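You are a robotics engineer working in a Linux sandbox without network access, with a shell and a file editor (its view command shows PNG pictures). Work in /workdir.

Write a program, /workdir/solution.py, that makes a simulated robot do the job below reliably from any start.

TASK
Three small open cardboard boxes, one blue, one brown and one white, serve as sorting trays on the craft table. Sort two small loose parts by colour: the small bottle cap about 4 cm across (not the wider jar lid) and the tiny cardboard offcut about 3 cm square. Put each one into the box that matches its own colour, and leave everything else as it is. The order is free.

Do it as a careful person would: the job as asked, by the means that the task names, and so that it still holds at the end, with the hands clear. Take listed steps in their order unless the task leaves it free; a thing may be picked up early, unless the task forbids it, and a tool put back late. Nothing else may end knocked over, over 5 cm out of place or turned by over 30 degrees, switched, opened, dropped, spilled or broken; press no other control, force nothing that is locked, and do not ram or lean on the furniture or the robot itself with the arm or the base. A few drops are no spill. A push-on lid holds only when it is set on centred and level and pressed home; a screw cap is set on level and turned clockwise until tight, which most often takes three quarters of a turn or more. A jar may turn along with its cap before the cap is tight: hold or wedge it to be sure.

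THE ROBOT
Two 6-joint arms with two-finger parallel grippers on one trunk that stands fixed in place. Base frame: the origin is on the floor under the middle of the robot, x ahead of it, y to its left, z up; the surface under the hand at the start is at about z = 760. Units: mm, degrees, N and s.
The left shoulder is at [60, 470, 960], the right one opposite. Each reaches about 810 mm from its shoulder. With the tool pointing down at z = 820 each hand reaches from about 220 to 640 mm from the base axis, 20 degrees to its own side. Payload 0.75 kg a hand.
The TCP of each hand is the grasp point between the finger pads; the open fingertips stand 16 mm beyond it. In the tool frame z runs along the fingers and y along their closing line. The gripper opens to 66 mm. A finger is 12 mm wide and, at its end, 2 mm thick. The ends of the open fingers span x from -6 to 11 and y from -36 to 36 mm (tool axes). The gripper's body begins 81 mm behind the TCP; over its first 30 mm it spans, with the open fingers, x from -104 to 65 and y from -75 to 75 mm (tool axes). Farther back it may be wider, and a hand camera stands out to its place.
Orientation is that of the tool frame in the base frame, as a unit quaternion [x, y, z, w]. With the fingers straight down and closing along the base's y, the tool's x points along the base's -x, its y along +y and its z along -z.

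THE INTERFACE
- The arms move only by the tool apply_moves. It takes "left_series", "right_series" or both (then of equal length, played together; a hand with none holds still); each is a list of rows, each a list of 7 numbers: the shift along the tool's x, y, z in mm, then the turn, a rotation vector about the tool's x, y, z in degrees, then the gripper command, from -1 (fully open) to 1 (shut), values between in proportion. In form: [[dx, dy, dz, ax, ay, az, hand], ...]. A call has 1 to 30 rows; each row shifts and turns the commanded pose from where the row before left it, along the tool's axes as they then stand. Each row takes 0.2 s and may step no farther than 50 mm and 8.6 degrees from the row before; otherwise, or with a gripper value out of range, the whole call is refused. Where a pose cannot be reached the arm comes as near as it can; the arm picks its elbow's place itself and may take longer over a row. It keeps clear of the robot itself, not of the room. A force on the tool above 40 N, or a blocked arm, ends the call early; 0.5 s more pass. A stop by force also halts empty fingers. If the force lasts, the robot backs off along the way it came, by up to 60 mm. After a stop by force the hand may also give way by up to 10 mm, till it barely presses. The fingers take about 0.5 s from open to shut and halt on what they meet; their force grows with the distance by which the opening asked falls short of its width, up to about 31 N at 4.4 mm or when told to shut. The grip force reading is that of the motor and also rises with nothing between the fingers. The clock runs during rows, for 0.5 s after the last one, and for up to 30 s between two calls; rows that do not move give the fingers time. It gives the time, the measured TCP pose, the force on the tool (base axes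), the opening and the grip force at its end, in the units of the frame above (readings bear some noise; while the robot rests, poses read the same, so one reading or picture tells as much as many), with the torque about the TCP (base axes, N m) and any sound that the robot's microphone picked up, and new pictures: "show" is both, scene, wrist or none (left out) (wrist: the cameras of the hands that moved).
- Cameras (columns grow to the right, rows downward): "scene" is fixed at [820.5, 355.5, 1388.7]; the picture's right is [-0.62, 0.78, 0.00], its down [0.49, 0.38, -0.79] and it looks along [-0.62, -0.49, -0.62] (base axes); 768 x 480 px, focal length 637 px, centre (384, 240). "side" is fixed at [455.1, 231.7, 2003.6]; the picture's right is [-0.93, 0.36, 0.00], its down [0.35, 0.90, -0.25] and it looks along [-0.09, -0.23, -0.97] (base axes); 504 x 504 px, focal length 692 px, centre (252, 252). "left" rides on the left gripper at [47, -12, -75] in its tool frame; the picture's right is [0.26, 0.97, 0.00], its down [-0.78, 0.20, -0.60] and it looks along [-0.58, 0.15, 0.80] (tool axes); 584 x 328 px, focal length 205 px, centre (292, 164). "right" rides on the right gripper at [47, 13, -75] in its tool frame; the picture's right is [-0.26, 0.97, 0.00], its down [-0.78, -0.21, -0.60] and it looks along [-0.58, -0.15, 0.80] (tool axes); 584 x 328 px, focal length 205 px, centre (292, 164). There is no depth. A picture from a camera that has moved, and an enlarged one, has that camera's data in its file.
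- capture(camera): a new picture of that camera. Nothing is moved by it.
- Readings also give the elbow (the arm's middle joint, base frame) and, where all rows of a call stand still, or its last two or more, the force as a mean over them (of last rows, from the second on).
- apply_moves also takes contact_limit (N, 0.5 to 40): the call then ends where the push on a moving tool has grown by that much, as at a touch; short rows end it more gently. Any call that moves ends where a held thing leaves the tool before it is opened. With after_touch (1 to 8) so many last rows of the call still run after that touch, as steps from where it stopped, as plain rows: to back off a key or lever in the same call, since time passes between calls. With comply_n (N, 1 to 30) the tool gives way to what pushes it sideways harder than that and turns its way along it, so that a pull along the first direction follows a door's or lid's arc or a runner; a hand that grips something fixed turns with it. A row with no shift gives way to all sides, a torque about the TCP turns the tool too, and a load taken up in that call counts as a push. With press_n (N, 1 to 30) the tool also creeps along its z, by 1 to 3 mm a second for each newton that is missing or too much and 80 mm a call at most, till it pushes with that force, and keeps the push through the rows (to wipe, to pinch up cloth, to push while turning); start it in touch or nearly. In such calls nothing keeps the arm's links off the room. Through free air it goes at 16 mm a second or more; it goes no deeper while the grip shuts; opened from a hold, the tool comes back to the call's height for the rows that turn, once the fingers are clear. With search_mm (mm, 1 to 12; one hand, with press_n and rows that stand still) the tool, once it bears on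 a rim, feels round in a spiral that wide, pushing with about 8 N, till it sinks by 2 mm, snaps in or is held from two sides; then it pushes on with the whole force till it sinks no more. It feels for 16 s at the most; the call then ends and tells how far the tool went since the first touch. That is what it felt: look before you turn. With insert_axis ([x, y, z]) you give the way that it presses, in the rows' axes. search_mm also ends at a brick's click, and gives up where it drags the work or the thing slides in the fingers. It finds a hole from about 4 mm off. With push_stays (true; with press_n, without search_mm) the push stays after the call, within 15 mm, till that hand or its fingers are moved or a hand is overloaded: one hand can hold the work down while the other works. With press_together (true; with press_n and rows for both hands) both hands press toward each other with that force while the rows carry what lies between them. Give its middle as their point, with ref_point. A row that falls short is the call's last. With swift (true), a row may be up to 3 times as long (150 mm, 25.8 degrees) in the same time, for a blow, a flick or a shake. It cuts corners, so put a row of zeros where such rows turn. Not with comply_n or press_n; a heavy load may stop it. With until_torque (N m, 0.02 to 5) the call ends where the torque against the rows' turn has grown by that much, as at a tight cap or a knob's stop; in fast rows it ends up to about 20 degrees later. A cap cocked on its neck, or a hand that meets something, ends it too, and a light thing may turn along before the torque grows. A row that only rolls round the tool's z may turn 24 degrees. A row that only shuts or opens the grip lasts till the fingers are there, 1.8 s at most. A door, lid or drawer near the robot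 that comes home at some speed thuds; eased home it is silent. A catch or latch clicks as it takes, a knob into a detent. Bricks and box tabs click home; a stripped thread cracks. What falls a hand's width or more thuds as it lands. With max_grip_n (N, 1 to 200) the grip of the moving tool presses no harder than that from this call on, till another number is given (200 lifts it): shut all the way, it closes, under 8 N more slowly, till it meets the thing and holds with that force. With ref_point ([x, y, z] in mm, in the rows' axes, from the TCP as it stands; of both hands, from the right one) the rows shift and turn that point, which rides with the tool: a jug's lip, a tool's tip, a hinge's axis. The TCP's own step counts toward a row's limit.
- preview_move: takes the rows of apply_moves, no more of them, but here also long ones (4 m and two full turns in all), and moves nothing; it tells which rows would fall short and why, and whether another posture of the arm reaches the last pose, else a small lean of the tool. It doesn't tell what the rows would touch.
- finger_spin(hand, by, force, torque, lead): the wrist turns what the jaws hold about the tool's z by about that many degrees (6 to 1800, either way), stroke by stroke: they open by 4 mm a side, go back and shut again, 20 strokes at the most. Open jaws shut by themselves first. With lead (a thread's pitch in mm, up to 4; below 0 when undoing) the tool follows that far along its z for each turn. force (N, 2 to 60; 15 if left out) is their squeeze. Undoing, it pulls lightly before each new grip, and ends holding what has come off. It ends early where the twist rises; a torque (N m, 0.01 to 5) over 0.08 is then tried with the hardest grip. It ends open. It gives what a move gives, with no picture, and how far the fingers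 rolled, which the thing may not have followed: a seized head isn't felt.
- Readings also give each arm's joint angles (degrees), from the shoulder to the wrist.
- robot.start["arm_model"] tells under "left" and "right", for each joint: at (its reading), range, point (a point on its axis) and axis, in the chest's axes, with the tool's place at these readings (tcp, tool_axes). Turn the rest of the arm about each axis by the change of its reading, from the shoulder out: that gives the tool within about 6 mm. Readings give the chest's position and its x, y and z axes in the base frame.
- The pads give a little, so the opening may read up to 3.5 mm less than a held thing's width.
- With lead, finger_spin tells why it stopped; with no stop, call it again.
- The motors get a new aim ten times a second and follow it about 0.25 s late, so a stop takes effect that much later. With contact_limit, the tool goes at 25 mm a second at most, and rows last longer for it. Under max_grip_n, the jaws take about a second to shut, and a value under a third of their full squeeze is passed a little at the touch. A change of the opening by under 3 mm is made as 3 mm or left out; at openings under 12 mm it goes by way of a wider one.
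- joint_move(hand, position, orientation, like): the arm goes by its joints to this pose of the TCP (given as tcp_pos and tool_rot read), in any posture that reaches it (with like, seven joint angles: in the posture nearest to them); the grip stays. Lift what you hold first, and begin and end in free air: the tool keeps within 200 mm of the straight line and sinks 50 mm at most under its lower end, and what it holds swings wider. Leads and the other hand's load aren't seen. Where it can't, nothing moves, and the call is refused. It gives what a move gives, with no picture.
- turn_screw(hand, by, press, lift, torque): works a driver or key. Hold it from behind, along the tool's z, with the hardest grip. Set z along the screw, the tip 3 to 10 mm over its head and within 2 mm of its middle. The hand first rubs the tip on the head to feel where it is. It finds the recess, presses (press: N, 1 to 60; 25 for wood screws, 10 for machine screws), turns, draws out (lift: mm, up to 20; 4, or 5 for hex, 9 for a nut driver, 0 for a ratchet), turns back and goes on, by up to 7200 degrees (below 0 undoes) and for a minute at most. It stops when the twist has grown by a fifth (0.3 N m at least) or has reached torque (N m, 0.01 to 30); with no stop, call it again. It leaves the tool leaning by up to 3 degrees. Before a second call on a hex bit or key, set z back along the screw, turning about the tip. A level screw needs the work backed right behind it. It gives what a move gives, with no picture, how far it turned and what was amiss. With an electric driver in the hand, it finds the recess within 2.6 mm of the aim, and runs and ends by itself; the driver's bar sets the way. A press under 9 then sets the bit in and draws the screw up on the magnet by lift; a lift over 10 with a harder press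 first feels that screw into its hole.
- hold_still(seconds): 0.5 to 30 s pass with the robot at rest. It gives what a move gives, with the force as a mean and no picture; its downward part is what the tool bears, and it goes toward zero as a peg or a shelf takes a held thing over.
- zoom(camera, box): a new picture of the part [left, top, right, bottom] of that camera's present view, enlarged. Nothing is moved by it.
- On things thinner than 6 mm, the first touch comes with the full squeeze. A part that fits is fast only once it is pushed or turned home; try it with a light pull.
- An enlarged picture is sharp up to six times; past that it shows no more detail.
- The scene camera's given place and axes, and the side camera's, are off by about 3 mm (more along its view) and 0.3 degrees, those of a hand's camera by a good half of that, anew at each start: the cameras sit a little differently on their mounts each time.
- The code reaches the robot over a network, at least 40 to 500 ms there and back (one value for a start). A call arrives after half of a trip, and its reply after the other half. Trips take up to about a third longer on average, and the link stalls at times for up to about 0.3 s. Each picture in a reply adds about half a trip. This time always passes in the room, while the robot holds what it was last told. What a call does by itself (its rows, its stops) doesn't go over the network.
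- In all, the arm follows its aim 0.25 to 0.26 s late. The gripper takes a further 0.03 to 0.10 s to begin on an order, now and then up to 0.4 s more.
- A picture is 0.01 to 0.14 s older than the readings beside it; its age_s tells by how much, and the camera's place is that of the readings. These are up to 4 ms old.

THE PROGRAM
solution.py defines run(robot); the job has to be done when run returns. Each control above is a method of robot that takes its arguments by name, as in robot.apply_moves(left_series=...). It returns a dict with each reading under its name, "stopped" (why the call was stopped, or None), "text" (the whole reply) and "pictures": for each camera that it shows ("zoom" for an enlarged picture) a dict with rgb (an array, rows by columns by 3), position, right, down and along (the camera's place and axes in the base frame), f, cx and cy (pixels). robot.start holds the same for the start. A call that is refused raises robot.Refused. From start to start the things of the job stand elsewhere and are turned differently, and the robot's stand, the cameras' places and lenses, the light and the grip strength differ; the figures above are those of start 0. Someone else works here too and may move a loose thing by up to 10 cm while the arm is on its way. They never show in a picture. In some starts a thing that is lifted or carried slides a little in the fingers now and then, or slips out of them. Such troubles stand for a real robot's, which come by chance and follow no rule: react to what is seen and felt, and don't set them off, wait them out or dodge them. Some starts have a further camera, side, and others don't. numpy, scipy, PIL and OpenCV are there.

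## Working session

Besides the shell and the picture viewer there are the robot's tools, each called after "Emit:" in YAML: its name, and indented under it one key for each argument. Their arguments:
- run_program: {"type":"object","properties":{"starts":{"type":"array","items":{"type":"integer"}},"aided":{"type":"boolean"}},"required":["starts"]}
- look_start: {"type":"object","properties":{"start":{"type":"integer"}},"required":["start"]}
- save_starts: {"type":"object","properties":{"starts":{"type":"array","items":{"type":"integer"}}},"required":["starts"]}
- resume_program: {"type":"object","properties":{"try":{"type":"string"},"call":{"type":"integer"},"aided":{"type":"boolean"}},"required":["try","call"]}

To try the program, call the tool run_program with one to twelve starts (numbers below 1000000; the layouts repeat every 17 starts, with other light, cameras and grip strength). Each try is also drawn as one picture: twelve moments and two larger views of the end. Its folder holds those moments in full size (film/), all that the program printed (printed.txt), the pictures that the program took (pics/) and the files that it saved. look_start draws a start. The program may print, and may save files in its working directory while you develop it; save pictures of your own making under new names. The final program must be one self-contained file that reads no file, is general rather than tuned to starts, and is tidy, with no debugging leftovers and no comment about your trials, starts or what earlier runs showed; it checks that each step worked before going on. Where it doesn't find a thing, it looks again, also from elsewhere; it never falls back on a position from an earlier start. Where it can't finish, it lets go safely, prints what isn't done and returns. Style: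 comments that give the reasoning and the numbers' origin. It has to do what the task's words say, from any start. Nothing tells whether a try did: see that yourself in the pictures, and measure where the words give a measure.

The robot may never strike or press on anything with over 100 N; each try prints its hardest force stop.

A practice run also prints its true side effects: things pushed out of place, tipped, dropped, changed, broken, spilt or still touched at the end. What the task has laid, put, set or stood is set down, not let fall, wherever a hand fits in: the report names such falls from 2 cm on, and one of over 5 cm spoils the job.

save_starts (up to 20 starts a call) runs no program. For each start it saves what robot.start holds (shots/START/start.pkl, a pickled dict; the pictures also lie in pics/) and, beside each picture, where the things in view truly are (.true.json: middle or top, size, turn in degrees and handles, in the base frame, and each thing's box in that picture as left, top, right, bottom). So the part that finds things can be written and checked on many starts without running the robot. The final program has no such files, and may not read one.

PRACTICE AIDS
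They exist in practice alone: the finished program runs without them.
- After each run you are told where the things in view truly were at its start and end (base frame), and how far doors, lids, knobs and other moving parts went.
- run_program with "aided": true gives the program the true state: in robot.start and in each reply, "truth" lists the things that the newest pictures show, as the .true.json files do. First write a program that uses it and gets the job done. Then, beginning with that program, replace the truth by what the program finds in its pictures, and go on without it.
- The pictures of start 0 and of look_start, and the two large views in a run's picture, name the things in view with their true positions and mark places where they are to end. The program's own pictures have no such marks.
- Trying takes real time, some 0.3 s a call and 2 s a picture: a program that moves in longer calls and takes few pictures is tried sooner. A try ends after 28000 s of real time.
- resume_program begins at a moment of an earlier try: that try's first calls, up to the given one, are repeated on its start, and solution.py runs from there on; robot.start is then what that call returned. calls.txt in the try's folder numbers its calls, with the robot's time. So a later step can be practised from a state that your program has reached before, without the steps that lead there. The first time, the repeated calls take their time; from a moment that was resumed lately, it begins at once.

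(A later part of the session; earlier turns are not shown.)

Emit:
run_program:
  starts: [1,3,13,12,5]
  aided: true

```text
start 1: the program ran to its end; ended at 195 s after 103 calls; force stops 0; side effects: none; picture: runs/011_start1/film.png
truly, at the start (base frame, mm): lid middle [320.0, -100.0, 768.0], turned -90.0 degrees; blue cardboard box middle [537.0, -152.0, 785.0], turned 103.0 degrees; cardboard offcut middle [424.0, -25.0, 762.0], turned -99.0 degrees; brown cardboard box middle [433.0, 166.0, 785.0], turned -88.0 degrees; white cardboard box middle [420.0, -250.0, 795.0], turned -90.0 degrees; ribbed cardboard piece middle [612.0, 17.0, 766.0], turned -165.0 degrees; lid middle [535.0, 385.0, 767.0], turned -90.0 degrees; smooth cardboard piece middle [604.0, -9.0, 762.0], turned 179.0 degrees
truly, at the end (base frame, mm): lid middle [538.0, -153.0, 772.0], turned -78.0 degrees; blue cardboard box middle [538.0, -151.0, 785.0], turned 103.0 degrees; cardboard offcut middle [438.0, 171.0, 766.0], turned -177.0 degrees; brown cardboard box middle [433.0, 170.0, 785.0], turned -88.0 degrees; white cardboard box middle [420.0, -250.0, 795.0], turned -90.0 degrees; blue cardboard drawer middle [607.0, -375.0, 852.0], slid to 0.0 (shut 0.0, open 82.0); lid middle [535.0, 385.0, 767.0], turned -90.0 degrees; narrow card strip middle [477.0, 524.0, 761.0], turned -94.0 degrees; yellow cardboard drawer middle [607.0, -465.0, 852.0], slid to 0.0 (shut 0.0, open 82.0); narrow card strip middle [505.0, 530.0, 761.0], turned -87.0 degrees; cardboard drawer organiser middle [615.0, -465.0, 829.0], turned -90.0 degrees; red cardboard drawer middle [607.0, -555.0, 852.0], slid to 0.0 (shut 0.0, open 82.0); white cardboard drawer middle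 [607.0, -375.0, 787.0], slid to 0.0 (shut 0.0, open 82.0); green cardboard drawer middle [607.0, -465.0, 787.0], slid to 0.0 (shut 0.0, open 82.0); gummed tape strip middle [565.0, 535.0, 761.0], its own corners [[543.0, 581.0, 763.0], [539.0, 491.0, 763.0], [587.0, 489.0, 763.0], [591.0, 579.0, 763.0]], 100% lying open; glue jar middle [640.0, 385.0, 794.0], turned -90.0 degrees
truly, parts that move: blue cardboard drawer slides from 0 (shut) to 82 (open) mm: 0 at the start, 0 to 0 on the way, 0 at the end; yellow cardboard drawer slides from 0 (shut) to 82 (open) mm: 0 at the start, 0 to 0 on the way, 0 at the end; white cardboard drawer slides from 0 (shut) to 82 (open) mm: 0 at the start, 0 to 0 on the way, 0 at the end; red cardboard drawer slides from 0 (shut) to 82 (open) mm: 0 at the start, 0 to 0 on the way, 0 at the end; green cardboard drawer slides from 0 (shut) to 82 (open) mm: 0 at the start, 0 to 0 on the way, 0 at the end
The cap is in the blue box.
The offcut is in the brown box.

start 3: the program ran to its end; ended at 187 s after 110 calls; force stops 0; side effects: none; picture: runs/011_start3/film.png
truly, at the start (base frame, mm): lid middle [320.0, -100.0, 768.0], turned -90.0 degrees; blue cardboard box middle [457.0, -98.0, 785.0], turned -67.0 degrees; cardboard offcut middle [344.0, 115.0, 762.0], turned 32.0 degrees; brown cardboard box middle [425.0, 101.0, 785.0], turned -103.0 degrees; white cardboard box middle [420.0, -250.0, 795.0], turned -90.0 degrees; blue cardboard drawer middle [607.0, -376.0, 852.0], slid to 0.0 (shut 0.0, open 82.0); white cardboard drawer middle [607.0, -376.0, 787.0], slid to 0.0 (shut 0.0, open 82.0); smooth cardboard piece middle [604.0, -9.0, 762.0], turned 179.0 degrees; ribbed cardboard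 piece middle [612.0, 17.0, 766.0], turned -165.0 degrees; cardboard drawer organiser middle [615.0, -465.0, 829.0], turned -90.0 degrees; green cardboard drawer middle [607.0, -465.0, 787.0], slid to 0.0 (shut 0.0, open 82.0)
truly, at the end (base frame, mm): lid middle [457.0, -98.0, 772.0], turned -56.0 degrees; blue cardboard box middle [457.0, -98.0, 785.0], turned -67.0 degrees; cardboard offcut middle [429.0, 96.0, 766.0], turned 168.0 degrees; brown cardboard box middle [427.0, 98.0, 785.0], turned -103.0 degrees; white cardboard box middle [420.0, -250.0, 795.0], turned -90.0 degrees; lid middle [535.0, 385.0, 767.0], turned -90.0 degrees; blue cardboard drawer middle [607.0, -376.0, 852.0], slid to 0.0 (shut 0.0, open 82.0); narrow card strip middle [477.0, 524.0, 761.0], turned -94.0 degrees; yellow cardboard drawer middle [607.0, -465.0, 852.0], slid to 0.0 (shut 0.0, open 82.0); narrow card strip middle [505.0, 530.0, 761.0], turned -87.0 degrees; cardboard drawer organiser middle [615.0, -465.0, 829.0], turned -90.0 degrees; white cardboard drawer middle [607.0, -376.0, 787.0], slid to 0.0 (shut 0.0, open 82.0); red cardboard drawer middle [607.0, -555.0, 852.0], slid to 0.0 (shut 0.0, open 82.0); green cardboard drawer middle [607.0, -465.0, 787.0], slid to 0.0 (shut 0.0, open 82.0); gummed tape strip middle [565.0, 535.0, 761.0], its own corners [[543.0, 581.0, 763.0], [539.0, 491.0, 763.0], [587.0, 489.0, 763.0], [591.0, 579.0, 763.0]], 100% lying open; glue jar middle [640.0, 385.0, 794.0], turned -90.0 degrees
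truly, parts that move: blue cardboard drawer slides from 0 (shut) to 82 (open) mm: 0 at the start, 0 to 0 on the way, 0 at the end; white cardboard drawer slides from 0 (shut) to 82 (open) mm: 0 at the start, 0 to 0 on the way, 0 at the end; green cardboard drawer slides from 0 (shut) to 82 (open) mm: 0 at the start, 0 to 0 on the way, 0 at the end; red cardboard drawer slides from 0 (shut) to 82 (open) mm: 0 at the start, 0 to 0 on the way, 0 at the end; brown cardboard drawer slides from 0 (shut) to 82 (open) mm: 0 at the start, 0 to 0 on the way, 0 at the end; yellow cardboard drawer slides from 0 (shut) to 82 (open) mm: 0 at the start, 0 to 0 on the way, 0 at the end
The cap is in the blue box.
The offcut is in the brown box.

start 13: the program ran to its end; ended at 195 s after 101 calls; force stops 0; side effects: none; picture: runs/011_start13/film.png
truly, at the start (base frame, mm): lid middle [370.0, -150.0, 768.0], turned -90.0 degrees; blue cardboard box middle [436.0, -27.0, 785.0], turned 71.0 degrees; cardboard offcut middle [305.0, -45.0, 762.0], turned -23.0 degrees; brown cardboard box middle [415.0, 126.0, 785.0], turned 137.0 degrees; white cardboard box middle [470.0, -300.0, 795.0], turned -90.0 degrees; lid middle [585.0, 335.0, 767.0], turned -90.0 degrees
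truly, at the end (base frame, mm): lid middle [434.0, -18.0, 772.0], turned -109.0 degrees; blue cardboard box middle [437.0, -25.0, 785.0], turned 71.0 degrees; cardboard offcut middle [418.0, 128.0, 766.0], turned 48.0 degrees; brown cardboard box middle [412.0, 129.0, 785.0], turned 137.0 degrees; white cardboard box middle [470.0, -300.0, 795.0], turned -90.0 degrees; narrow card strip middle [527.0, 474.0, 761.0], turned -94.0 degrees; narrow card strip middle [555.0, 480.0, 761.0], turned -87.0 degrees; lid middle [585.0, 335.0, 767.0], turned -90.0 degrees; blue cardboard drawer middle [657.0, -425.0, 852.0], slid to 0.0 (shut 0.0, open 82.0); yellow cardboard drawer middle [657.0, -515.0, 852.0], slid to 0.0 (shut 0.0, open 82.0); gummed tape strip middle [615.0, 485.0, 761.0], its own corners [[593.0, 531.0, 763.0], [589.0, 441.0, 763.0], [637.0, 439.0, 763.0], [641.0, 529.0, 763.0]], 100% lying open
truly, parts that move: yellow cardboard drawer slides from 0 (shut) to 82 (open) mm: 0 at the start, 0 to 0 on the way, 0 at the end; white cardboard drawer slides from 0 (shut) to 82 (open) mm: 0 at the start, 0 to 0 on the way, 0 at the end; green cardboard drawer slides from 0 (shut) to 82 (open) mm: 0 at the start, 0 to 0 on the way, 0 at the end; blue cardboard drawer slides from 0 (shut) to 82 (open) mm: 0 at the start, 0 to 0 on the way, 0 at the end
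The cap is in the blue box.
The offcut is in the brown box.

start 12: the program ran to its end; ended at 255 s after 133 calls; force stops 0; side effects: none; picture: runs/011_start12/film.png
truly, at the start (base frame, mm): lid middle [370.0, -100.0, 768.0], turned -90.0 degrees; blue cardboard box middle [472.0, -108.0, 785.0], turned -1.0 degrees; cardboard offcut middle [407.0, 24.0, 762.0], turned -55.0 degrees; brown cardboard box middle [377.0, 122.0, 785.0], turned 136.0 degrees; white cardboard box middle [470.0, -250.0, 795.0], turned -90.0 degrees; blue cardboard drawer middle [657.0, -376.0, 852.0], slid to 0.0 (shut 0.0, open 82.0); ribbed cardboard piece middle [662.0, 17.0, 766.0], turned -165.0 degrees; smooth cardboard piece middle [654.0, -9.0, 762.0], turned 179.0 degrees; white cardboard drawer middle [657.0, -376.0, 787.0], slid to 0.0 (shut 0.0, open 82.0); lid middle [585.0, 385.0, 767.0], turned -90.0 degrees; cardboard drawer organiser middle [665.0, -465.0, 829.0], turned -90.0 degrees
truly, at the end (base frame, mm): lid middle [512.0, -3.0, 772.0], turned -168.0 degrees; blue cardboard box middle [504.0, -14.0, 785.0], turned 3.0 degrees; cardboard offcut middle [366.0, 119.0, 766.0], turned 51.0 degrees; brown cardboard box middle [380.0, 119.0, 785.0], turned 136.0 degrees; white cardboard box middle [470.0, -250.0, 795.0], turned -90.0 degrees; narrow card strip middle [527.0, 524.0, 761.0], turned -94.0 degrees; lid middle [585.0, 385.0, 767.0], turned -90.0 degrees; blue cardboard drawer middle [657.0, -376.0, 852.0], slid to 0.0 (shut 0.0, open 82.0); narrow card strip middle [555.0, 530.0, 761.0], turned -87.0 degrees; yellow cardboard drawer middle [657.0, -465.0, 852.0], slid to 0.0 (shut 0.0, open 82.0)
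truly, parts that move: blue cardboard drawer slides from 0 (shut) to 82 (open) mm: 0 at the start, 0 to 0 on the way, 0 at the end; white cardboard drawer slides from 0 (shut) to 82 (open) mm: 0 at the start, 0 to 0 on the way, 0 at the end; red cardboard drawer slides from 0 (shut) to 82 (open) mm: 0 at the start, 0 to 0 on the way, 0 at the end; brown cardboard drawer slides from 0 (shut) to 82 (open) mm: 0 at the start, 0 to 0 on the way, 0 at the end; yellow cardboard drawer slides from 0 (shut) to 82 (open) mm: 0 at the start, 0 to 0 on the way, 0 at the end; green cardboard drawer slides from 0 (shut) to 82 (open) mm: 0 at the start, 0 to 0 on the way, 0 at the end; moistener roller turns from 0 (shut) to 360 (open) degrees: -0 at the start, -0 to -0 on the way, -0 at the end
Setback: the blue box has been moved
Setback: the cap is not where it was seen
The cap is in the blue box.
The offcut is in the brown box.

start 5: the program ran to its end; ended at 274 s after 114 calls; force stops 1, the hardest at 40 N; side effects: organiser was pushed out of place; picture: runs/011_start5/film.png
truly, at the start (base frame, mm): lid middle [320.0, 0.0, 768.0], turned -90.0 degrees; blue cardboard box middle [417.0, -9.0, 785.0], turned 48.0 degrees; cardboard offcut middle [249.0, 109.0, 762.0], turned 45.0 degrees; brown cardboard box middle [417.0, 159.0, 785.0], turned 94.0 degrees; white cardboard box middle [420.0, -150.0, 795.0], turned -90.0 degrees; blue cardboard drawer middle [607.0, -276.0, 852.0], slid to 0.0 (shut 0.0, open 82.0); white cardboard drawer middle [607.0, -276.0, 787.0], slid to 0.0 (shut 0.0, open 82.0); smooth cardboard piece middle [604.0, 91.0, 762.0], turned 179.0 degrees; yellow cardboard drawer middle [607.0, -365.0, 852.0],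 slid to 0.0 (shut 0.0, open 82.0); ribbed cardboard piece middle [612.0, 117.0, 766.0], turned -165.0 degrees; cardboard drawer organiser middle [615.0, -365.0, 829.0], turned -90.0 degrees; green cardboard drawer middle [607.0, -365.0, 787.0], slid to 0.0 (shut 0.0, open 82.0)
truly, at the end (base frame, mm): lid middle [476.0, 47.0, 772.0], turned -144.0 degrees; blue cardboard box middle [462.0, 24.0, 785.0], turned 49.0 degrees; cardboard offcut middle [413.0, 161.0, 766.0], turned 8.0 degrees; brown cardboard box middle [419.0, 161.0, 785.0], turned 94.0 degrees; white cardboard box middle [420.0, -150.0, 795.0], turned -90.0 degrees; eraser middle [495.0, -585.0, 766.0], turned -80.0 degrees; yellow cardboard drawer middle [672.0, -361.0, 852.0], slid to 0.1 (shut 0.0, open 82.0); narrow card strip middle [477.0, 624.0, 761.0], turned -94.0 degrees; blue cardboard drawer middle [664.0, -271.0, 852.0], slid to 0.1 (shut 0.0, open 82.0); red cardboard drawer middle [681.0, -450.0, 852.0], slid to 0.2 (shut 0.0, open 82.0); glue jar middle [640.0, 485.0, 794.0], turned -90.0 degrees
truly, parts that move: blue cardboard drawer slides from 0 (shut) to 82 (open) mm: 0 at the start, 0 to 0.6 on the way, 0.1 at the end; white cardboard drawer slides from 0 (shut) to 82 (open) mm: 0 at the start, 0 to 0.7 on the way, 0.7 at the end; yellow cardboard drawer slides from 0 (shut) to 82 (open) mm: 0 at the start, 0 to 0.6 on the way, 0.1 at the end; green cardboard drawer slides from 0 (shut) to 82 (open) mm: 0 at the start, 0 to 0.7 on the way, 0.7 at the end; red cardboard drawer slides from 0 (shut) to 82 (open) mm: 0 at the start, 0 to 0.9 on the way, 0.2 at the end; brown cardboard drawer slides from 0 (shut) to 82 (open) mm: 0 at the start, 0 to 1.5 on the way, 1.5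 at the end; press platen slides from 0 (shut) to 56 (open) mm: 0 at the start, 0 to 0 on the way, 0 at the end; press screw handle turns from 0 (shut) to 2520 (open) degrees: 0 at the start, 0 to 0 on the way, 0 at the end
Setback: the blue box has been moved
Setback: stopped in row 4 (right hand): the force on the tool passed its limit at 40 N (the readings are from after the stop); the commanded pose is now the measured one
The cap is in the blue box.
The offcut is in the brown box.
```

```bash
cd /workdir && ls && cat /tmp/t7.out | tail -30 && ls runs/011_start5 && cat runs/011_start5/printed.txt && cat runs/011_start5/dev.txt | head -150
```

```text
build.sh
dev
pics
runs
shots
solution.py
src
src_v1
start0
[ 4.  7.  9. 11. 23.] 0
14 2 cap    [ 420. -100.] r grasp [0. 0. 0.] o58.0 c0.1 gap7 st519 |  [593.  -4.] rel [ 14. -36.   8.] d[-18.   0.  14.] c50.0 gap-8.3 st573 2.6s
11 3 offcut [365.  65.] l grasp [-11.   0.   0.] o52.5 c1.1 gap7 st510 |  [587.  50.] rel [-15. -28.  -4.] d[-6. -3.  8.] c28.4 gap-3.1 st576 2.5s
calls.txt
dev.txt
film
film.png
log.pkl
pics
printed.txt
solution.py
Setback: the blue box has been moved
Setback: stopped in row 4 (right hand): the force on the tool passed its limit at 40 N (the readings are from after the stop); the commanded pose is now the measured one
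The cap is in the blue box.
The offcut is in the brown box.
  mv#1 l [ 300.  370. 1050.][0. 0. 0.] err [0.8 0.4 3.1][ 0.  -0.6 -0.6] lead [-0.3 -1.   0.6  0.1 -0.1 -0.2] F [11.8 -5.4  7.7] w66.0
  mv#2 r [ 300. -370. 1050.][0. 0. 0.] err [-0.3 -0.5  2.6][-0.  -0.8  0.9] lead [ 0.4 -0.6  0.1 -0.3  0.7  0.4] F [9.7 5.3 3.8] w66.0
search_table view cap/bl [314.8   1. ] 0.0 s0.73 0.4s
search_table view off/br [244.2 109.8] 42.0 s0.77 6.0s
SURVEY ['box/bl [409.3  -8.5] 47.8 s0.61', 'box/br [409.9 159.3] 92.8 s0.72', 'box/wh [ 410.7 -147.4] 90.4 s0.81', 'cap/bl [314.8   1. ] 0.0 s0.73', 'off/br [244.2 109.8] 42.0 s0.77'] 24.4s
plan_release left plan [403.3  -2.5 767.5][-42.2  -8.    0. ] o41 c4.7 1.7s
plan_release right plan [418.3  -5.5 767.5][-42.2   0.    8. ] o41 c4.6 0.7s
plan_grasp left plan [314.8   1.  765. ][0. 0. 0.] o58 c0.1 0.1s
plan_grasp right plan [314.8   1.  765. ][0. 0. 0.] o58 c0.1 0.1s
  mv#4 r [ 395.7 -147.4  940. ][0. 0. 0.] err [-1.7 -0.8  0.5][0.1 0.3 0. ] lead [ 0.2  0.6 -0.5 -0.5 -0.   0.4] F [-12.4 -12.   -4.4] w66.0
LOOK#5 [-0.3  0.3 -2.4] [-6.8  3.   0. ] sd[0.6 0.7 0.8] ['box/wh [ 411.4 -148.3] 90.1 s0.80', 'box/bl [408.9  -7.8] 48.0 s0.93'] 1.4s
plan_grasp right plan [314.8   1.  765. ][0. 0. 0.] o58 c0.3 0.0s
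  mv#6 r [314.8   1.  865. ][0. 0. 0.] err [-1.9  0.5 -1. ][ 0.2 -0.4 -0.5] lead [-0.2  0.5 -0.4  0.2  0.1 -0.1] F [-10.2 -20.4  -1.9] w66.0
LOOK#7 [-0.3  0.3 -2.3] [-7.   3.3  0. ] sd[0.5 0.6 0.7] ['box/bl [409.1  -8.1] 47.9 s0.97'] 1.2s
search_table view cap/bl [311.8   0.5] 0.0 s0.87 0.0s
plan_grasp right plan [311.8   0.5 765. ][0. 0. 0.] o58 c0.1 0.1s
OPEN 58.0 58.0
  mv#9 r [311.8   0.5 825. ][0. 0. 0.] err [-0.2  0.9  0.7][ 0.  -0.1  0.1] lead [-0.3  0.5  0.4  0.3 -0.3 -0.3] F [0.1 1.5 5.2] w58.0
WATCH 3.9s
LOOK#11 [-0.3  0.3 -2.3] [-7.   3.3  0. ] sd[0.5 0.6 0.7] [] 1.7s
search_table view cap/bl [312.8   1.2] 0.0 s0.88 0.0s
  mv#12 r [312.8   1.2 785. ][0. 0. 0.] err [-0.   0.2 -0.4][ 0.  -0.1  0.1] lead [-0.2  0.5  0.2  0.3  0.1 -0.3] F [1.3 3.8 4.8] w58.0
WATCH 2.7s
LOOK#14 [-0.3  0.3 -2.3] [-7.   3.3  0. ] sd[0.5 0.6 0.7] [] 1.8s
search_table view cap/bl [313.    1.5] 0.0 s0.87 0.0s
  mv#15 r [313.    1.5 778.6][ 0.  -0.1  0.1] err [-0.8 -1.4 -1. ][ 0.   0.1 -0.2] lead [-0.2  0.6 -0.1  0.3  0.  -0.3] F [-3.2 -5.   5. ] w58.0
  mv#16 r [312.7   0.9 772.6][ 0.   0.  -0.1] err [-0.3 -0.6 -0.5][-0.   0.2 -0.3] lead [-0.2  0.3  0.1  0.3 -0.5 -0.2] F [ -7.8 -14.7   4.1] w58.0
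  mv#17 r [312.7   0.9 769.2][ 0.   0.3 -0.4] err [ 0.  -0.2 -0.5][-0.   0.1 -0.1] lead [-0.1  0.2  0.2  0.2 -0.5 -0.2] F [ -8.8 -16.    3. ] w58.0
  mv#18 r [312.8   1.1 766.2][ 0.   0.4 -0.5] err [0.8 0.8 1.7][ 0.  -0.2  0.3] lead [-0.1  0.5  0.   0.2  0.  -0.2] F [-5.  -7.7  5.2] w58.0
  mv#19 r [313.2   1.6 765.4][ 0.   0.1 -0.2] err [ 0.4 -0.  -0.6][ 0.  -0.1  0.1] lead [-0.1  0.5  0.2  0.3  0.3 -0.2] F [-1.9 -2.7  4.4] w58.0
LOWER False [313.6   1.6 764.8][ 0.   0.  -0.1] goal [313.    1.5 765. ][0. 0. 0.]
SHUT 32.9 12.4 [313.    0.9 763.1][-0.1  0.3 -0.3]
  mv#21 r [313.5   1.5 865. ][-0.1  0.3 -0.3] err [ 0.1 -0.  -3.4][ 0.  -0.   0.2] lead [-0.  -1.5 -0.9  0.1  1.1 -0.1] F [ 3.8  8.7 -6.6] w32.3
plan_release right plan [418.1  -5.1 768.7][-42.1   0.    8. ] o40 c4.1 1.9s
  mv#22 r [409.  -15.1 865. ][-42.1   0.    8. ] err [ 0.  -2.   2.5][-0.1  0.1  0.3] lead [ 0.   1.3 -1.5 -0.4  0.4  0.2] F [-12.6 -15.7   1.1] w32.3
Setback: the blue box has been moved
  mv#24 r [ 300. -370.  865.][0. 0. 0.] err [-1.5  4.5  2.5][ 0.  -0.5  0.9] lead [-0.4 -0.7  0.1 -1.2  0.5 -0. ] F [12.   5.5 -1.9] w32.2
search_table view cap/bl [ 657.8 -370.5] 0.0 s0.47 0.2s
search_table view off/br [244.2 109.8] 42.0 s0.77 2.5s
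SURVEY ['box/br [409.9 159.3] 92.8 s0.72', 'box/wh [ 411.4 -148.3] 90.1 s0.80', 'box/bl [454.7  24.7] 48.3 s0.61', 'cap/bl [ 657.8 -370.5] 0.0 s0.47', 'off/br [244.2 109.8] 42.0 s0.77'] 14.1s
plan_release right plan [466.7  45.7 772.8][-41.7   0.   24. ] o40 c10.2 2.3s
  mv#26 r [439.4  15.  865. ][-41.7   0.   24. ] err [ 0.1 -3.2 -3.1][ 0.1 -0.7 -0.1] lead [ 0.1  0.7 -1.3  0.5  0.9 -0. ] F [-12.3 -16.7   0. ] w32.2
  mv#27 r [439.4  15.  865. ][-41.7   0.   24. ] err [ 0.6  1.4 -0.1][-0.1  0.2  0. ] lead [ 0.1  0.3  0.1  0.2  0.1 -0.2] F [-13.8 -16.9  -0.7] w32.2
WATCH 1.9s
LOOK#29 [-0.2  0.5 -2.2] [-7.2  2.2  0. ] sd[0.6 0.6 0.6] ['box/bl [455.   25.4] 48.2 s1.00'] 2.2s
plan_release right plan [467.   46.4 772.8][-41.8   0.   24. ] o40 c9.4 2.3s
  mv#30 r [449.2  26.4 832.8][-41.8   0.   24. ] err [ 0.6 -0.5  1. ][ 0.1 -0.1 -0.2] lead [ 0.2  0.3  0.5 -0.1 -0.8  0.3] F [-12.3 -16.5   1.9] w32.2
WATCH 1.8s
LOOK#32 [-0.   0.7 -2.2] [-6.9  1.9  0. ] sd[0.6 0.6 0.6] ['box/bl [455.   25.6] 48.2 s0.94'] 2.1s
plan_release right plan [467.   46.6 772.8][-41.8   0.   24. ] o40 c9.4 3.3s
  mv#33 r [450.1  27.7 829.8][-41.8   0.   24. ] err [ 0.4 -0.8 -0.1][-0.  -0.2 -0.2] lead [ 0.2  0.2  0.6  0.2 -0.5  0.1] F [-11.1 -16.5   1.9] w32.2
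  mv#34 r [451.9  29.7 823.7][-41.8  -0.2  23.8] err [-0.2  0.4 -0.2][0. 0. 0.] lead [ 0.1  0.2  0.6  0.2 -0.3  0. ] F [-13.4 -17.6   2. ] w32.2
  mv#35 r [453.7  31.7 817.5][-41.8  -0.2  23.8] err [-0.8  0.2  1. ][0. 0. 0.] lead [ 0.   0.3  0.4  0.2 -0.4 -0.1] F [-13.2 -16.5   2.5] w32.2
  mv#36 r [455.2  33.4 812.5][-41.8  -0.2  23.8] err [ 0.3  1.9 -0.1][0.  0.  0.1] lead [-0.  -0.   1.   0.2 -0.5 -0.2] F [-15.8 -17.2   3.3] w32.2
  mv#37 r [457.1  36.1 806.4][-41.8  -0.2  24. ] err [-0.3 -0.1 -1. ][ 0.1 -0.1 -0.1] lead [-0.1 -0.1  0.5  0.3 -0.3 -0.2] F [-14.5 -16.6   2.6] w32.2
  mv#38 r [459.1  37.8 799.4][-41.7  -0.2  23.9] err [0.2 1.4 1.3][-0.1 -0.   0.2] lead [-0.2 -0.1  0.7  0.4 -0.3 -0.5] F [ -9.  -10.9   3.1] w32.2
  mv#39 r [460.7  40.  794.7][-41.8  -0.3  24.1] err [-1.3 -1.  -1.1][ 0.1  0.  -0.2] lead [-0.2  0.   0.1  0.3 -0.2 -0.1] F [-13.2 -15.2   2.9] w32.2
  mv#40 r [462.3  41.5 787.6][-41.7  -0.2  23.9] err [ 0.3 -1.2 -0.5][0.  0.1 0.2] lead [-0.   0.3 -0.7  0.1  0.9  0.1] F [-14.9 -18.4   3.7] w32.2
  mv#41 r [464.4  43.4 781.4][-41.7  -0.2  24.1] err [1.1 0.6 1.4][-0.  -0.   0.2] lead [-0.   0.3 -0.3  0.2  0.3  0.1] F [-16.3 -20.3   3.3] w32.2
  mv#42 r [466.   45.  778.8][-41.7  -0.2  24.3] err [ 1.1  0.8 -0.2][-0.  -0.1 -0.2] lead [-0.  -0.2  0.8  0.2 -1.   0.1] F [-15.8 -19.7   3.3] w32.2
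  mv#43 r [467.4  46.3 776.1][-41.7  -0.3  24.1] err [0.5 0.  0.2][0. 0. 0.] lead [ 0.  -0.3  0.7  0.2 -0.4  0.1] F [-15.7 -19.    3.3] w32.2
  mv#44 r [468.2  46.9 773.8][-41.7  -0.3  24.1] err [ 0.2 -0.1  0. ][0. 0. 0.] lead [ 0.1 -0.3  0.5  0.2 -0.3  0.2] F [-16.6 -20.1   3.9] w32.2
  mv#45 r [468.6  47.5 771.3][-41.7  -0.3  24.1] err [-0.1 -0.5  2.4][-0.1  0.  -0. ] lead [ 0.1  0.1  0.3  0.2 -0.5  0.1] F [-11.8 -14.7   5.6] w32.2
  mv#46 r [468.9  47.7 771.2][-41.8  -0.3  24.1] err [1.  1.4 2.8][0.2 0.  0.6] lead [0.1 0.7 0.1 0.  0.2 0.3] F [-13.6 -16.8   9.9] w32.2
LOWER True [470.   49.4 774. ][-41.6  -0.2  24.8] goal [467.   46.6 772.8][-41.8   0.   24. ]
OPEN 39.2 39.2
  mv#49 r [441.8  18.2 865. ][-41.8   0.   24.9] err [-0.  -2.2 -8.8][-0.1 -0.5 -0.7] lead [ 0.1 -2.1  0.   0.4  0.5 -0.2] F [15.  17.7 -4.8] w39.2
  mv#50 r [441.8  18.2 865. ][-41.8   0.   24.9] err [-1.1 -0.4 -1. ][ 0.   0.  -0.6] lead [ 0.  -2.4  0.2  0.3 -0.5 -0.2] F [ 8.5 10.8 -5. ] w39.2
OPEN 66.0 66.0
LOOK#52 [ 0.1  0.7 -2.2] [-6.6  2.2  0. ] sd[0.6 0.6 0.6] ['box/bl [454.7  25.2] 48.4 s0.84'] 0.8s
search_floor view cap/bl [466.7  48.2] 0.0 s1.00 0.1s
  mv#53 r [ 300. -370. 1050.][0. 0. 0.] err [-2.3  0.5  5.8][-0.1 -1.1  0.5] lead [-0.3 -0.9  0.4 -0.4  0.2 -0.4] F [11.   5.3  4.7] w66.0
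search_table view cap/bl [ 657.5 -370.2] 0.0 s0.46 0.2s
search_table view off/br [244.2 109.8] 42.0 s0.77 1.8s
SURVEY ['box/br [409.9 159.3] 92.8 s0.72', 'box/wh [ 411.4 -148.3] 90.1 s0.80', 'box/bl [454.7  25.2] 48.4 s0.84', 'cap/bl [ 657.5 -370.2] 0.0 s0.46', 'off/br [244.2 109.8] 42.0 s0.77'] 13.4s
plan_release left plan [448.7  31.2 767.5][-41.6  -8.    0. ] o41 c4.7 1.2s
plan_release right plan [472.7  40.2 771.9][-41.6   0.   24. ] o41 c11.2 2.3s
plan_grasp left plan None o0 c60.0 0.2s
plan_grasp right plan [ 657.5 -370.2  765. ][  0. -16.   0.] o58 c3.4 0.1s
plan_grasp right plan [ 657.5 -370.2  765. ][  0. -16.   0.] o58 c3.4 0.1s
  mv#55 r [ 628.8 -370.2  865. ][  0. -16.   0.] err [ 6.1 -0.6 33.9][ 0.7 -3.  -0.2] lead [-0.1  3.2  0.8  0.  -0.7  0.4] F [-27.   -3.6  19.4] w66.0
   STOP 56 stopped in row 4 (right hand): the force on the tool passed its limit at 40 N (the readings are from after the stop); the commanded pose is now the measured one
Setback: stopped in row 4 (right hand): the force on the tool passed its limit at 40 N (the readings are from after the stop); the commanded pose is now the measured one
  mv#57 r [ 300. -370. 1050.][0. 0. 0.] err [-2.  -2.4  4.7][ 0.  -1.4  0.3] lead [ 0.3  0.  -0.1  0.4  0.5  0.4] F [11.9  2.7  4.3] w66.0
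search_table view cap/bl [ 708.8 -362. ] 0.0 s0.31 0.3s
search_table view off/br [244.2 109.8] 42.0 s0.78 1.9s
SURVEY ['box/br [409.9 159.3] 92.8 s0.72', 'box/wh [ 411.4 -148.3] 90.1 s0.80', 'box/bl [454.7  25.2] 48.4 s0.84', 'cap/bl [ 708.8 -362. ] 0.0 s0.31', 'off/br [244.2 109.8] 42.0 s0.78'] 10.8s
  mv#59 r [ 611.1 -375.5  940. ][  0.  -11.8   2. ] err [-3.4  0.4  0.7][0.2 0.3 0.3] lead [-0.1  1.  -1.1 -0.1  0.2  0.1] F [-16.   -2.9  -2. ] w66.0
  mv#60 r [ 611.1 -375.5  940. ][  0.  -11.8   2. ] err [-0.1 -0.8  0.5][-0.1  0.1  0.1] lead [ 0.   0.6 -0.3 -0.4 -0.1  0.3] F [-23.1  -3.   -4.3] w66.0
LOOK#61 [ 0.1  0.7 -2.2] [-6.6  2.2  0. ] sd[0.6 0.6 0.6] [] 1.1s
search_table view cap/bl [ 646.  -263.2] 0.0 s0.37 0.1s
  mv#62 r [ 448.5 -209.1  940. ][0. 0. 0.] err [ 1.2 -0.4 -0.9][ 0.2 -0.3 -0.1] lead [ 0.1 -1.5  0.2  0.5  0.6  0.3] F [16.1  9.2 -1. ] w66.0
LOOK#63 [-0.1  0.6 -2.4] [-6.6  2.   0. ] sd[0.5 0.6 0.5] ['box/bl [454.2  25.4] 48.6 s0.75', 'box/wh [ 411.8 -148.3] 89.9 s0.90'] 1.6s
search_table view cap/bl [ 657.5 -370.2] 0.0 s0.00 0.0s
search_floor view cap/bl [469.2  48.4] 0.0 s0.16 0.1s
search_floor view cap/bl [ 657.5 -370.2] 0.0 s0.00 0.1s
  mv#64 r [ 640.  -371.1  940. ][  0.  -19.7   3.3] err [-1.9  0.5 -0.9][-0.   0.2  0.2] lead [-0.1  0.7 -0.9  0.1 -0.1 -0.2] F [-20.2  -1.4  -1.6] w66.0
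LOOK#65 [-0.1  0.6 -2.4] [-6.6  2.   0. ] sd[0.5 0.6 0.5] [] 1.1s
search_table view cap/bl [ 610.8 -494.8] 0.0 s0.20 0.2s
  mv#66 r [ 396.4 -148.3  940. ][0. 0. 0.] err [0.4 0.5 2.7][ 0.2 -0.5 -0.4] lead [-0.2  0.5  0.1  0.9 -0.1 -0.1] F [-12.5 -12.4  -4.4] w66.0
LOOK#67 [ 0.   0.4 -2.3] [-6.2  2.1  0. ] sd[0.5 0.6 0.5] ['box/bl [454.   25.1] 48.5 s1.00', 'box/wh [ 411.5 -148.2] 90.0 s0.87'] 1.7s
search_table view cap/bl [ 657.5 -370.2] 0.0 s0.00 0.0s
search_floor view cap/bl [466.   49.1] 0.0 s1.00 0.2s
search_floor view cap/bl [ 657.5 -370.2] 0.0 s0.00 0.2s
  mv#68 r [ 300. -370. 1050.][0. 0. 0.] err [-3.5  1.   3.5][-0.3 -1.   0.9] lead [-0.2 -0.  -0.2 -0.2  0.6 -0.5] F [9.6 4.9 2.4] w66.0
search_table view cap/bl [ 708.8 -362. ] 0.0 s0.30 0.1s
search_table view off/br [244.2 109.8] 42.0 s0.77 1.5s
SURVEY ['box/br [409.9 159.3] 92.8 s0.72', 'box/wh [ 411.5 -148.2] 90.0 s0.87', 'box/bl [454.   25.1] 48.5 s1.00', 'cap/bl [ 708.8 -362. ] 0.0 s0.30', 'off/br [244.2 109.8] 42.0 s0.77'] 13.1s
plan_release left plan [409.9 159.3 765.2][2.8 0.  0. ] o36 c1.4 0.1s
plan_release right plan None o0 c60.0 0.4s
plan_grasp left plan [244.2 109.8 760. ][42.  0.  0.] o52 c1.4 0.0s
plan_grasp right plan [244.2 109.8 761.2][222.  12.   0.] o52 c5.6 0.0s
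  mv#70 l [394.9 159.3 940. ][ 0.  0. -0.] err [ 1.4  1.4 -2.1][-0.1  0.3  0.3] lead [-0.4 -0.   0.   0.2 -0.1 -0.6] F [-13.5  13.7  -5. ] w66.0
LOOK#71 [ 4.6  0.2 -2.9] [-0.2  7.8  0. ] sd[1.2 1.1 0.8] ['box/br [410.1 160.5] 93.3 s0.89', 'box/bl [453.8  23.4] 48.7 s0.79'] 1.5s
plan_grasp left plan [244.2 109.8 760. ][42.  0.  0.] o52 c1.4 0.0s
  mv#72 l [244.2 109.8 865. ][42.  0.  0.] err [ 1.8 -1.1 -1.6][ 0.2 -0.5 -0.2] lead [-0.  -1.9  0.6 -0.4 -0.   0.4] F [  8.8 -15.1  -1. ] w66.0
LOOK#73 [ 4.9 -0.  -3.1] [-0.2  6.4  0. ] sd[1.1 0.9 0.7] ['box/br [409.8 160.9] 93.3 s0.69'] 1.0s
search_table view off/br [240.2 109. ] 42.0 s0.79 0.2s
plan_grasp left plan [240.2 109.  760. ][42.  0.  0.] o52 c0.6 0.0s
OPEN 52.5 52.0
  mv#75 l [240.2 109.  825. ][42.  0.  0.] err [-0.3  0.1 -1.3][-0.4 -0.1 -0. ] lead [-0.1  0.3  0.4 -0.4  0.  -0. ] F [ 2.2 -3.9  6.2] w52.0
WATCH 1.6s
LOOK#77 [ 4.7  0.  -3. ] [-0.4  6.7  0. ] sd[1.1 0.8 0.7] ['box/br [410.  160.9] 93.2 s0.56'] 1.5s
search_table view off/br [242.2 108.2] 45.0 s0.81 0.2s
  mv#78 l [242.2 108.2 785. ][42.  0.  0.] err [ 1.3 -0.4  0.2][ 0.2 -0.1  0.1] lead [ 0.   0.1  0.8 -0.5 -0.6  0.2] F [ 0.  -1.3  5. ] w52.0
WATCH 2.6s
LOOK#80 [ 4.4  0.1 -3. ] [-0.2  7.6  0. ] sd[0.9 0.7 0.8] ['box/br [410.2 160.9] 93.1 s0.62'] 1.9s
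search_table view off/br [245. 109.] 45.0 s0.82 0.2s
  mv#81 l [244.8 108.9 779.2][42.2  0.2 -0. ] err [-0.3  1.1 -2.2][ 0.1 -0.2  0.1] lead [ 0.1  0.3  0.3 -0.5  0.   0.4] F [ 1.  -4.6  4.8] w52.0
  mv#82 l [245. 109. 771.][42.3  0.   0. ] err [-0.6  0.2  0.3][-0.1  0.4  0. ] lead [-0.1  0.4 -0.5  0.2  0.1 -0.5] F [-3.7  6.7  5.2] w52.0
  mv#83 l [245.  109.  766.8][42.2  0.4  0.1] err [-0.2 -0.6  0.4][ 0.1 -0.  -0. ] lead [ 0.   0.4 -0.3  0.2  0.   0.4] F [-4.   5.8  4.4] w52.0
  mv#84 l [245.  108.9 764.3][42.3  0.4  0.1] err [-0.1  0.7  0.4][-0.4 -0.   0.1] lead [-0.   0.5  0.3  0.2 -0.2 -0.1] F [ 2.6 -4.9 12.2] w52.3
  mv#85 l [245.  109.1 762.2][42.   0.4  0.2] err [-0.1  0.4  2.5][0. 0. 0.] lead [-0.   0.9  0.2  0.2 -0.5 -0.1] F [ 0.9 -3.  15.6] w52.6
  mv#86 l [245.  109.  762.2][42.   0.4  0.2] err [0.  0.3 2.5][-0.2  0.  -0.1] lead [-0.1  1.1  0.1  0.2 -0.5 -0.3] F [-0.7  1.9 21.7] w52.9
LOWER True [245.  109.5 764.8][41.8  0.4  0.1] goal [245. 109. 760.][42.  0.  0.]
SHUT 29.0 15.2 [240.6 114.2 763.6][41.5 -0.1  1.4]
  mv#89 l [242.  112.2 865. ][41.5 -0.1  1.4] err [ 1.1  2.2 -3.2][-0.3  0.1 -0.3] lead [-0.1 -1.3 -1.2  0.3  1.3 -0.9] F [-1.7  2.3 -9.4] w28.7
plan_release left plan [410.2 160.9 763.2][3.1 0.  0. ] o36 c2.2 0.3s
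  mv#90 l [410.2 160.9 865. ][3.1 0.  0. ] err [-0.8 -0.1 -2.2][ 0.7  0.7 -0.2] lead [-0.1  0.1 -0.4  0.4  0.2  0.3] F [-14.1  11.6  -0.4] w28.1
WATCH 1.5s
LOOK#92 [ 4.5  0.1 -3.2] [-2.3  6.5  0. ] sd[1.  0.7 0.7] ['box/br [411.2 161.3] 93.6 s0.79'] 2.1s
plan_release left plan [411.2 161.3 763.2][3.6 0.  0. ] o36 c1.3 0.2s
  mv#93 l [411.2 161.3 823.2][3.6 0.  0. ] err [ 0.6 -0.2 -0.5][0.4 0.2 0. ] lead [ 0.1  0.2  0.7  0.5 -0.4  0.6] F [ 2.7 -3.4  6. ] w28.1
WATCH 1.7s
LOOK#95 [ 4.4 -0.2 -3.5] [-4.5  6.6  0. ] sd[1.  0.5 0.6] ['box/br [412.6 161.3] 93.8 s0.72'] 1.7s
plan_release left plan [412.6 161.3 763.2][3.8 0.  0. ] o36 c1.2 0.1s
  mv#96 l [412.6 161.3 818.7][3.8 0.  0. ] err [-0.2  1.  -0.6][-0.1 -0.2 -0.2] lead [-0.   0.5 -0.9  0.3  0.3  0.1] F [-14.5  11.2   1. ] w28.1
  mv#97 l [412.6 161.3 812.1][ 3.7 -0.2 -0.2] err [ 2.8 -0.5  0.9][-0.  -0.6 -0.3] lead [-0.1  0.5 -0.3  0.1  0.2  0.1] F [-9.4  9.3  2.2] w28.1
  mv#98 l [414.3 161.  807. ][ 3.7 -0.8 -0.4] err [ 0.6 -0.2  0.9][ 0.   0.1 -0.1] lead [-0.2  0.5  0.6  0.3 -0.  -0.1] F [ 3.4 -2.2  5.4] w28.1
  mv#99 l [413.8 161.  801.9][ 3.7 -0.7 -0.6] err [-0.6  0.7 -1.4][ 0.1 -0.1  0.1] lead [-0.1  0.5  0.2  0.1  0.3  0.2] F [ 5.  -2.9  5.5] w28.0
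```

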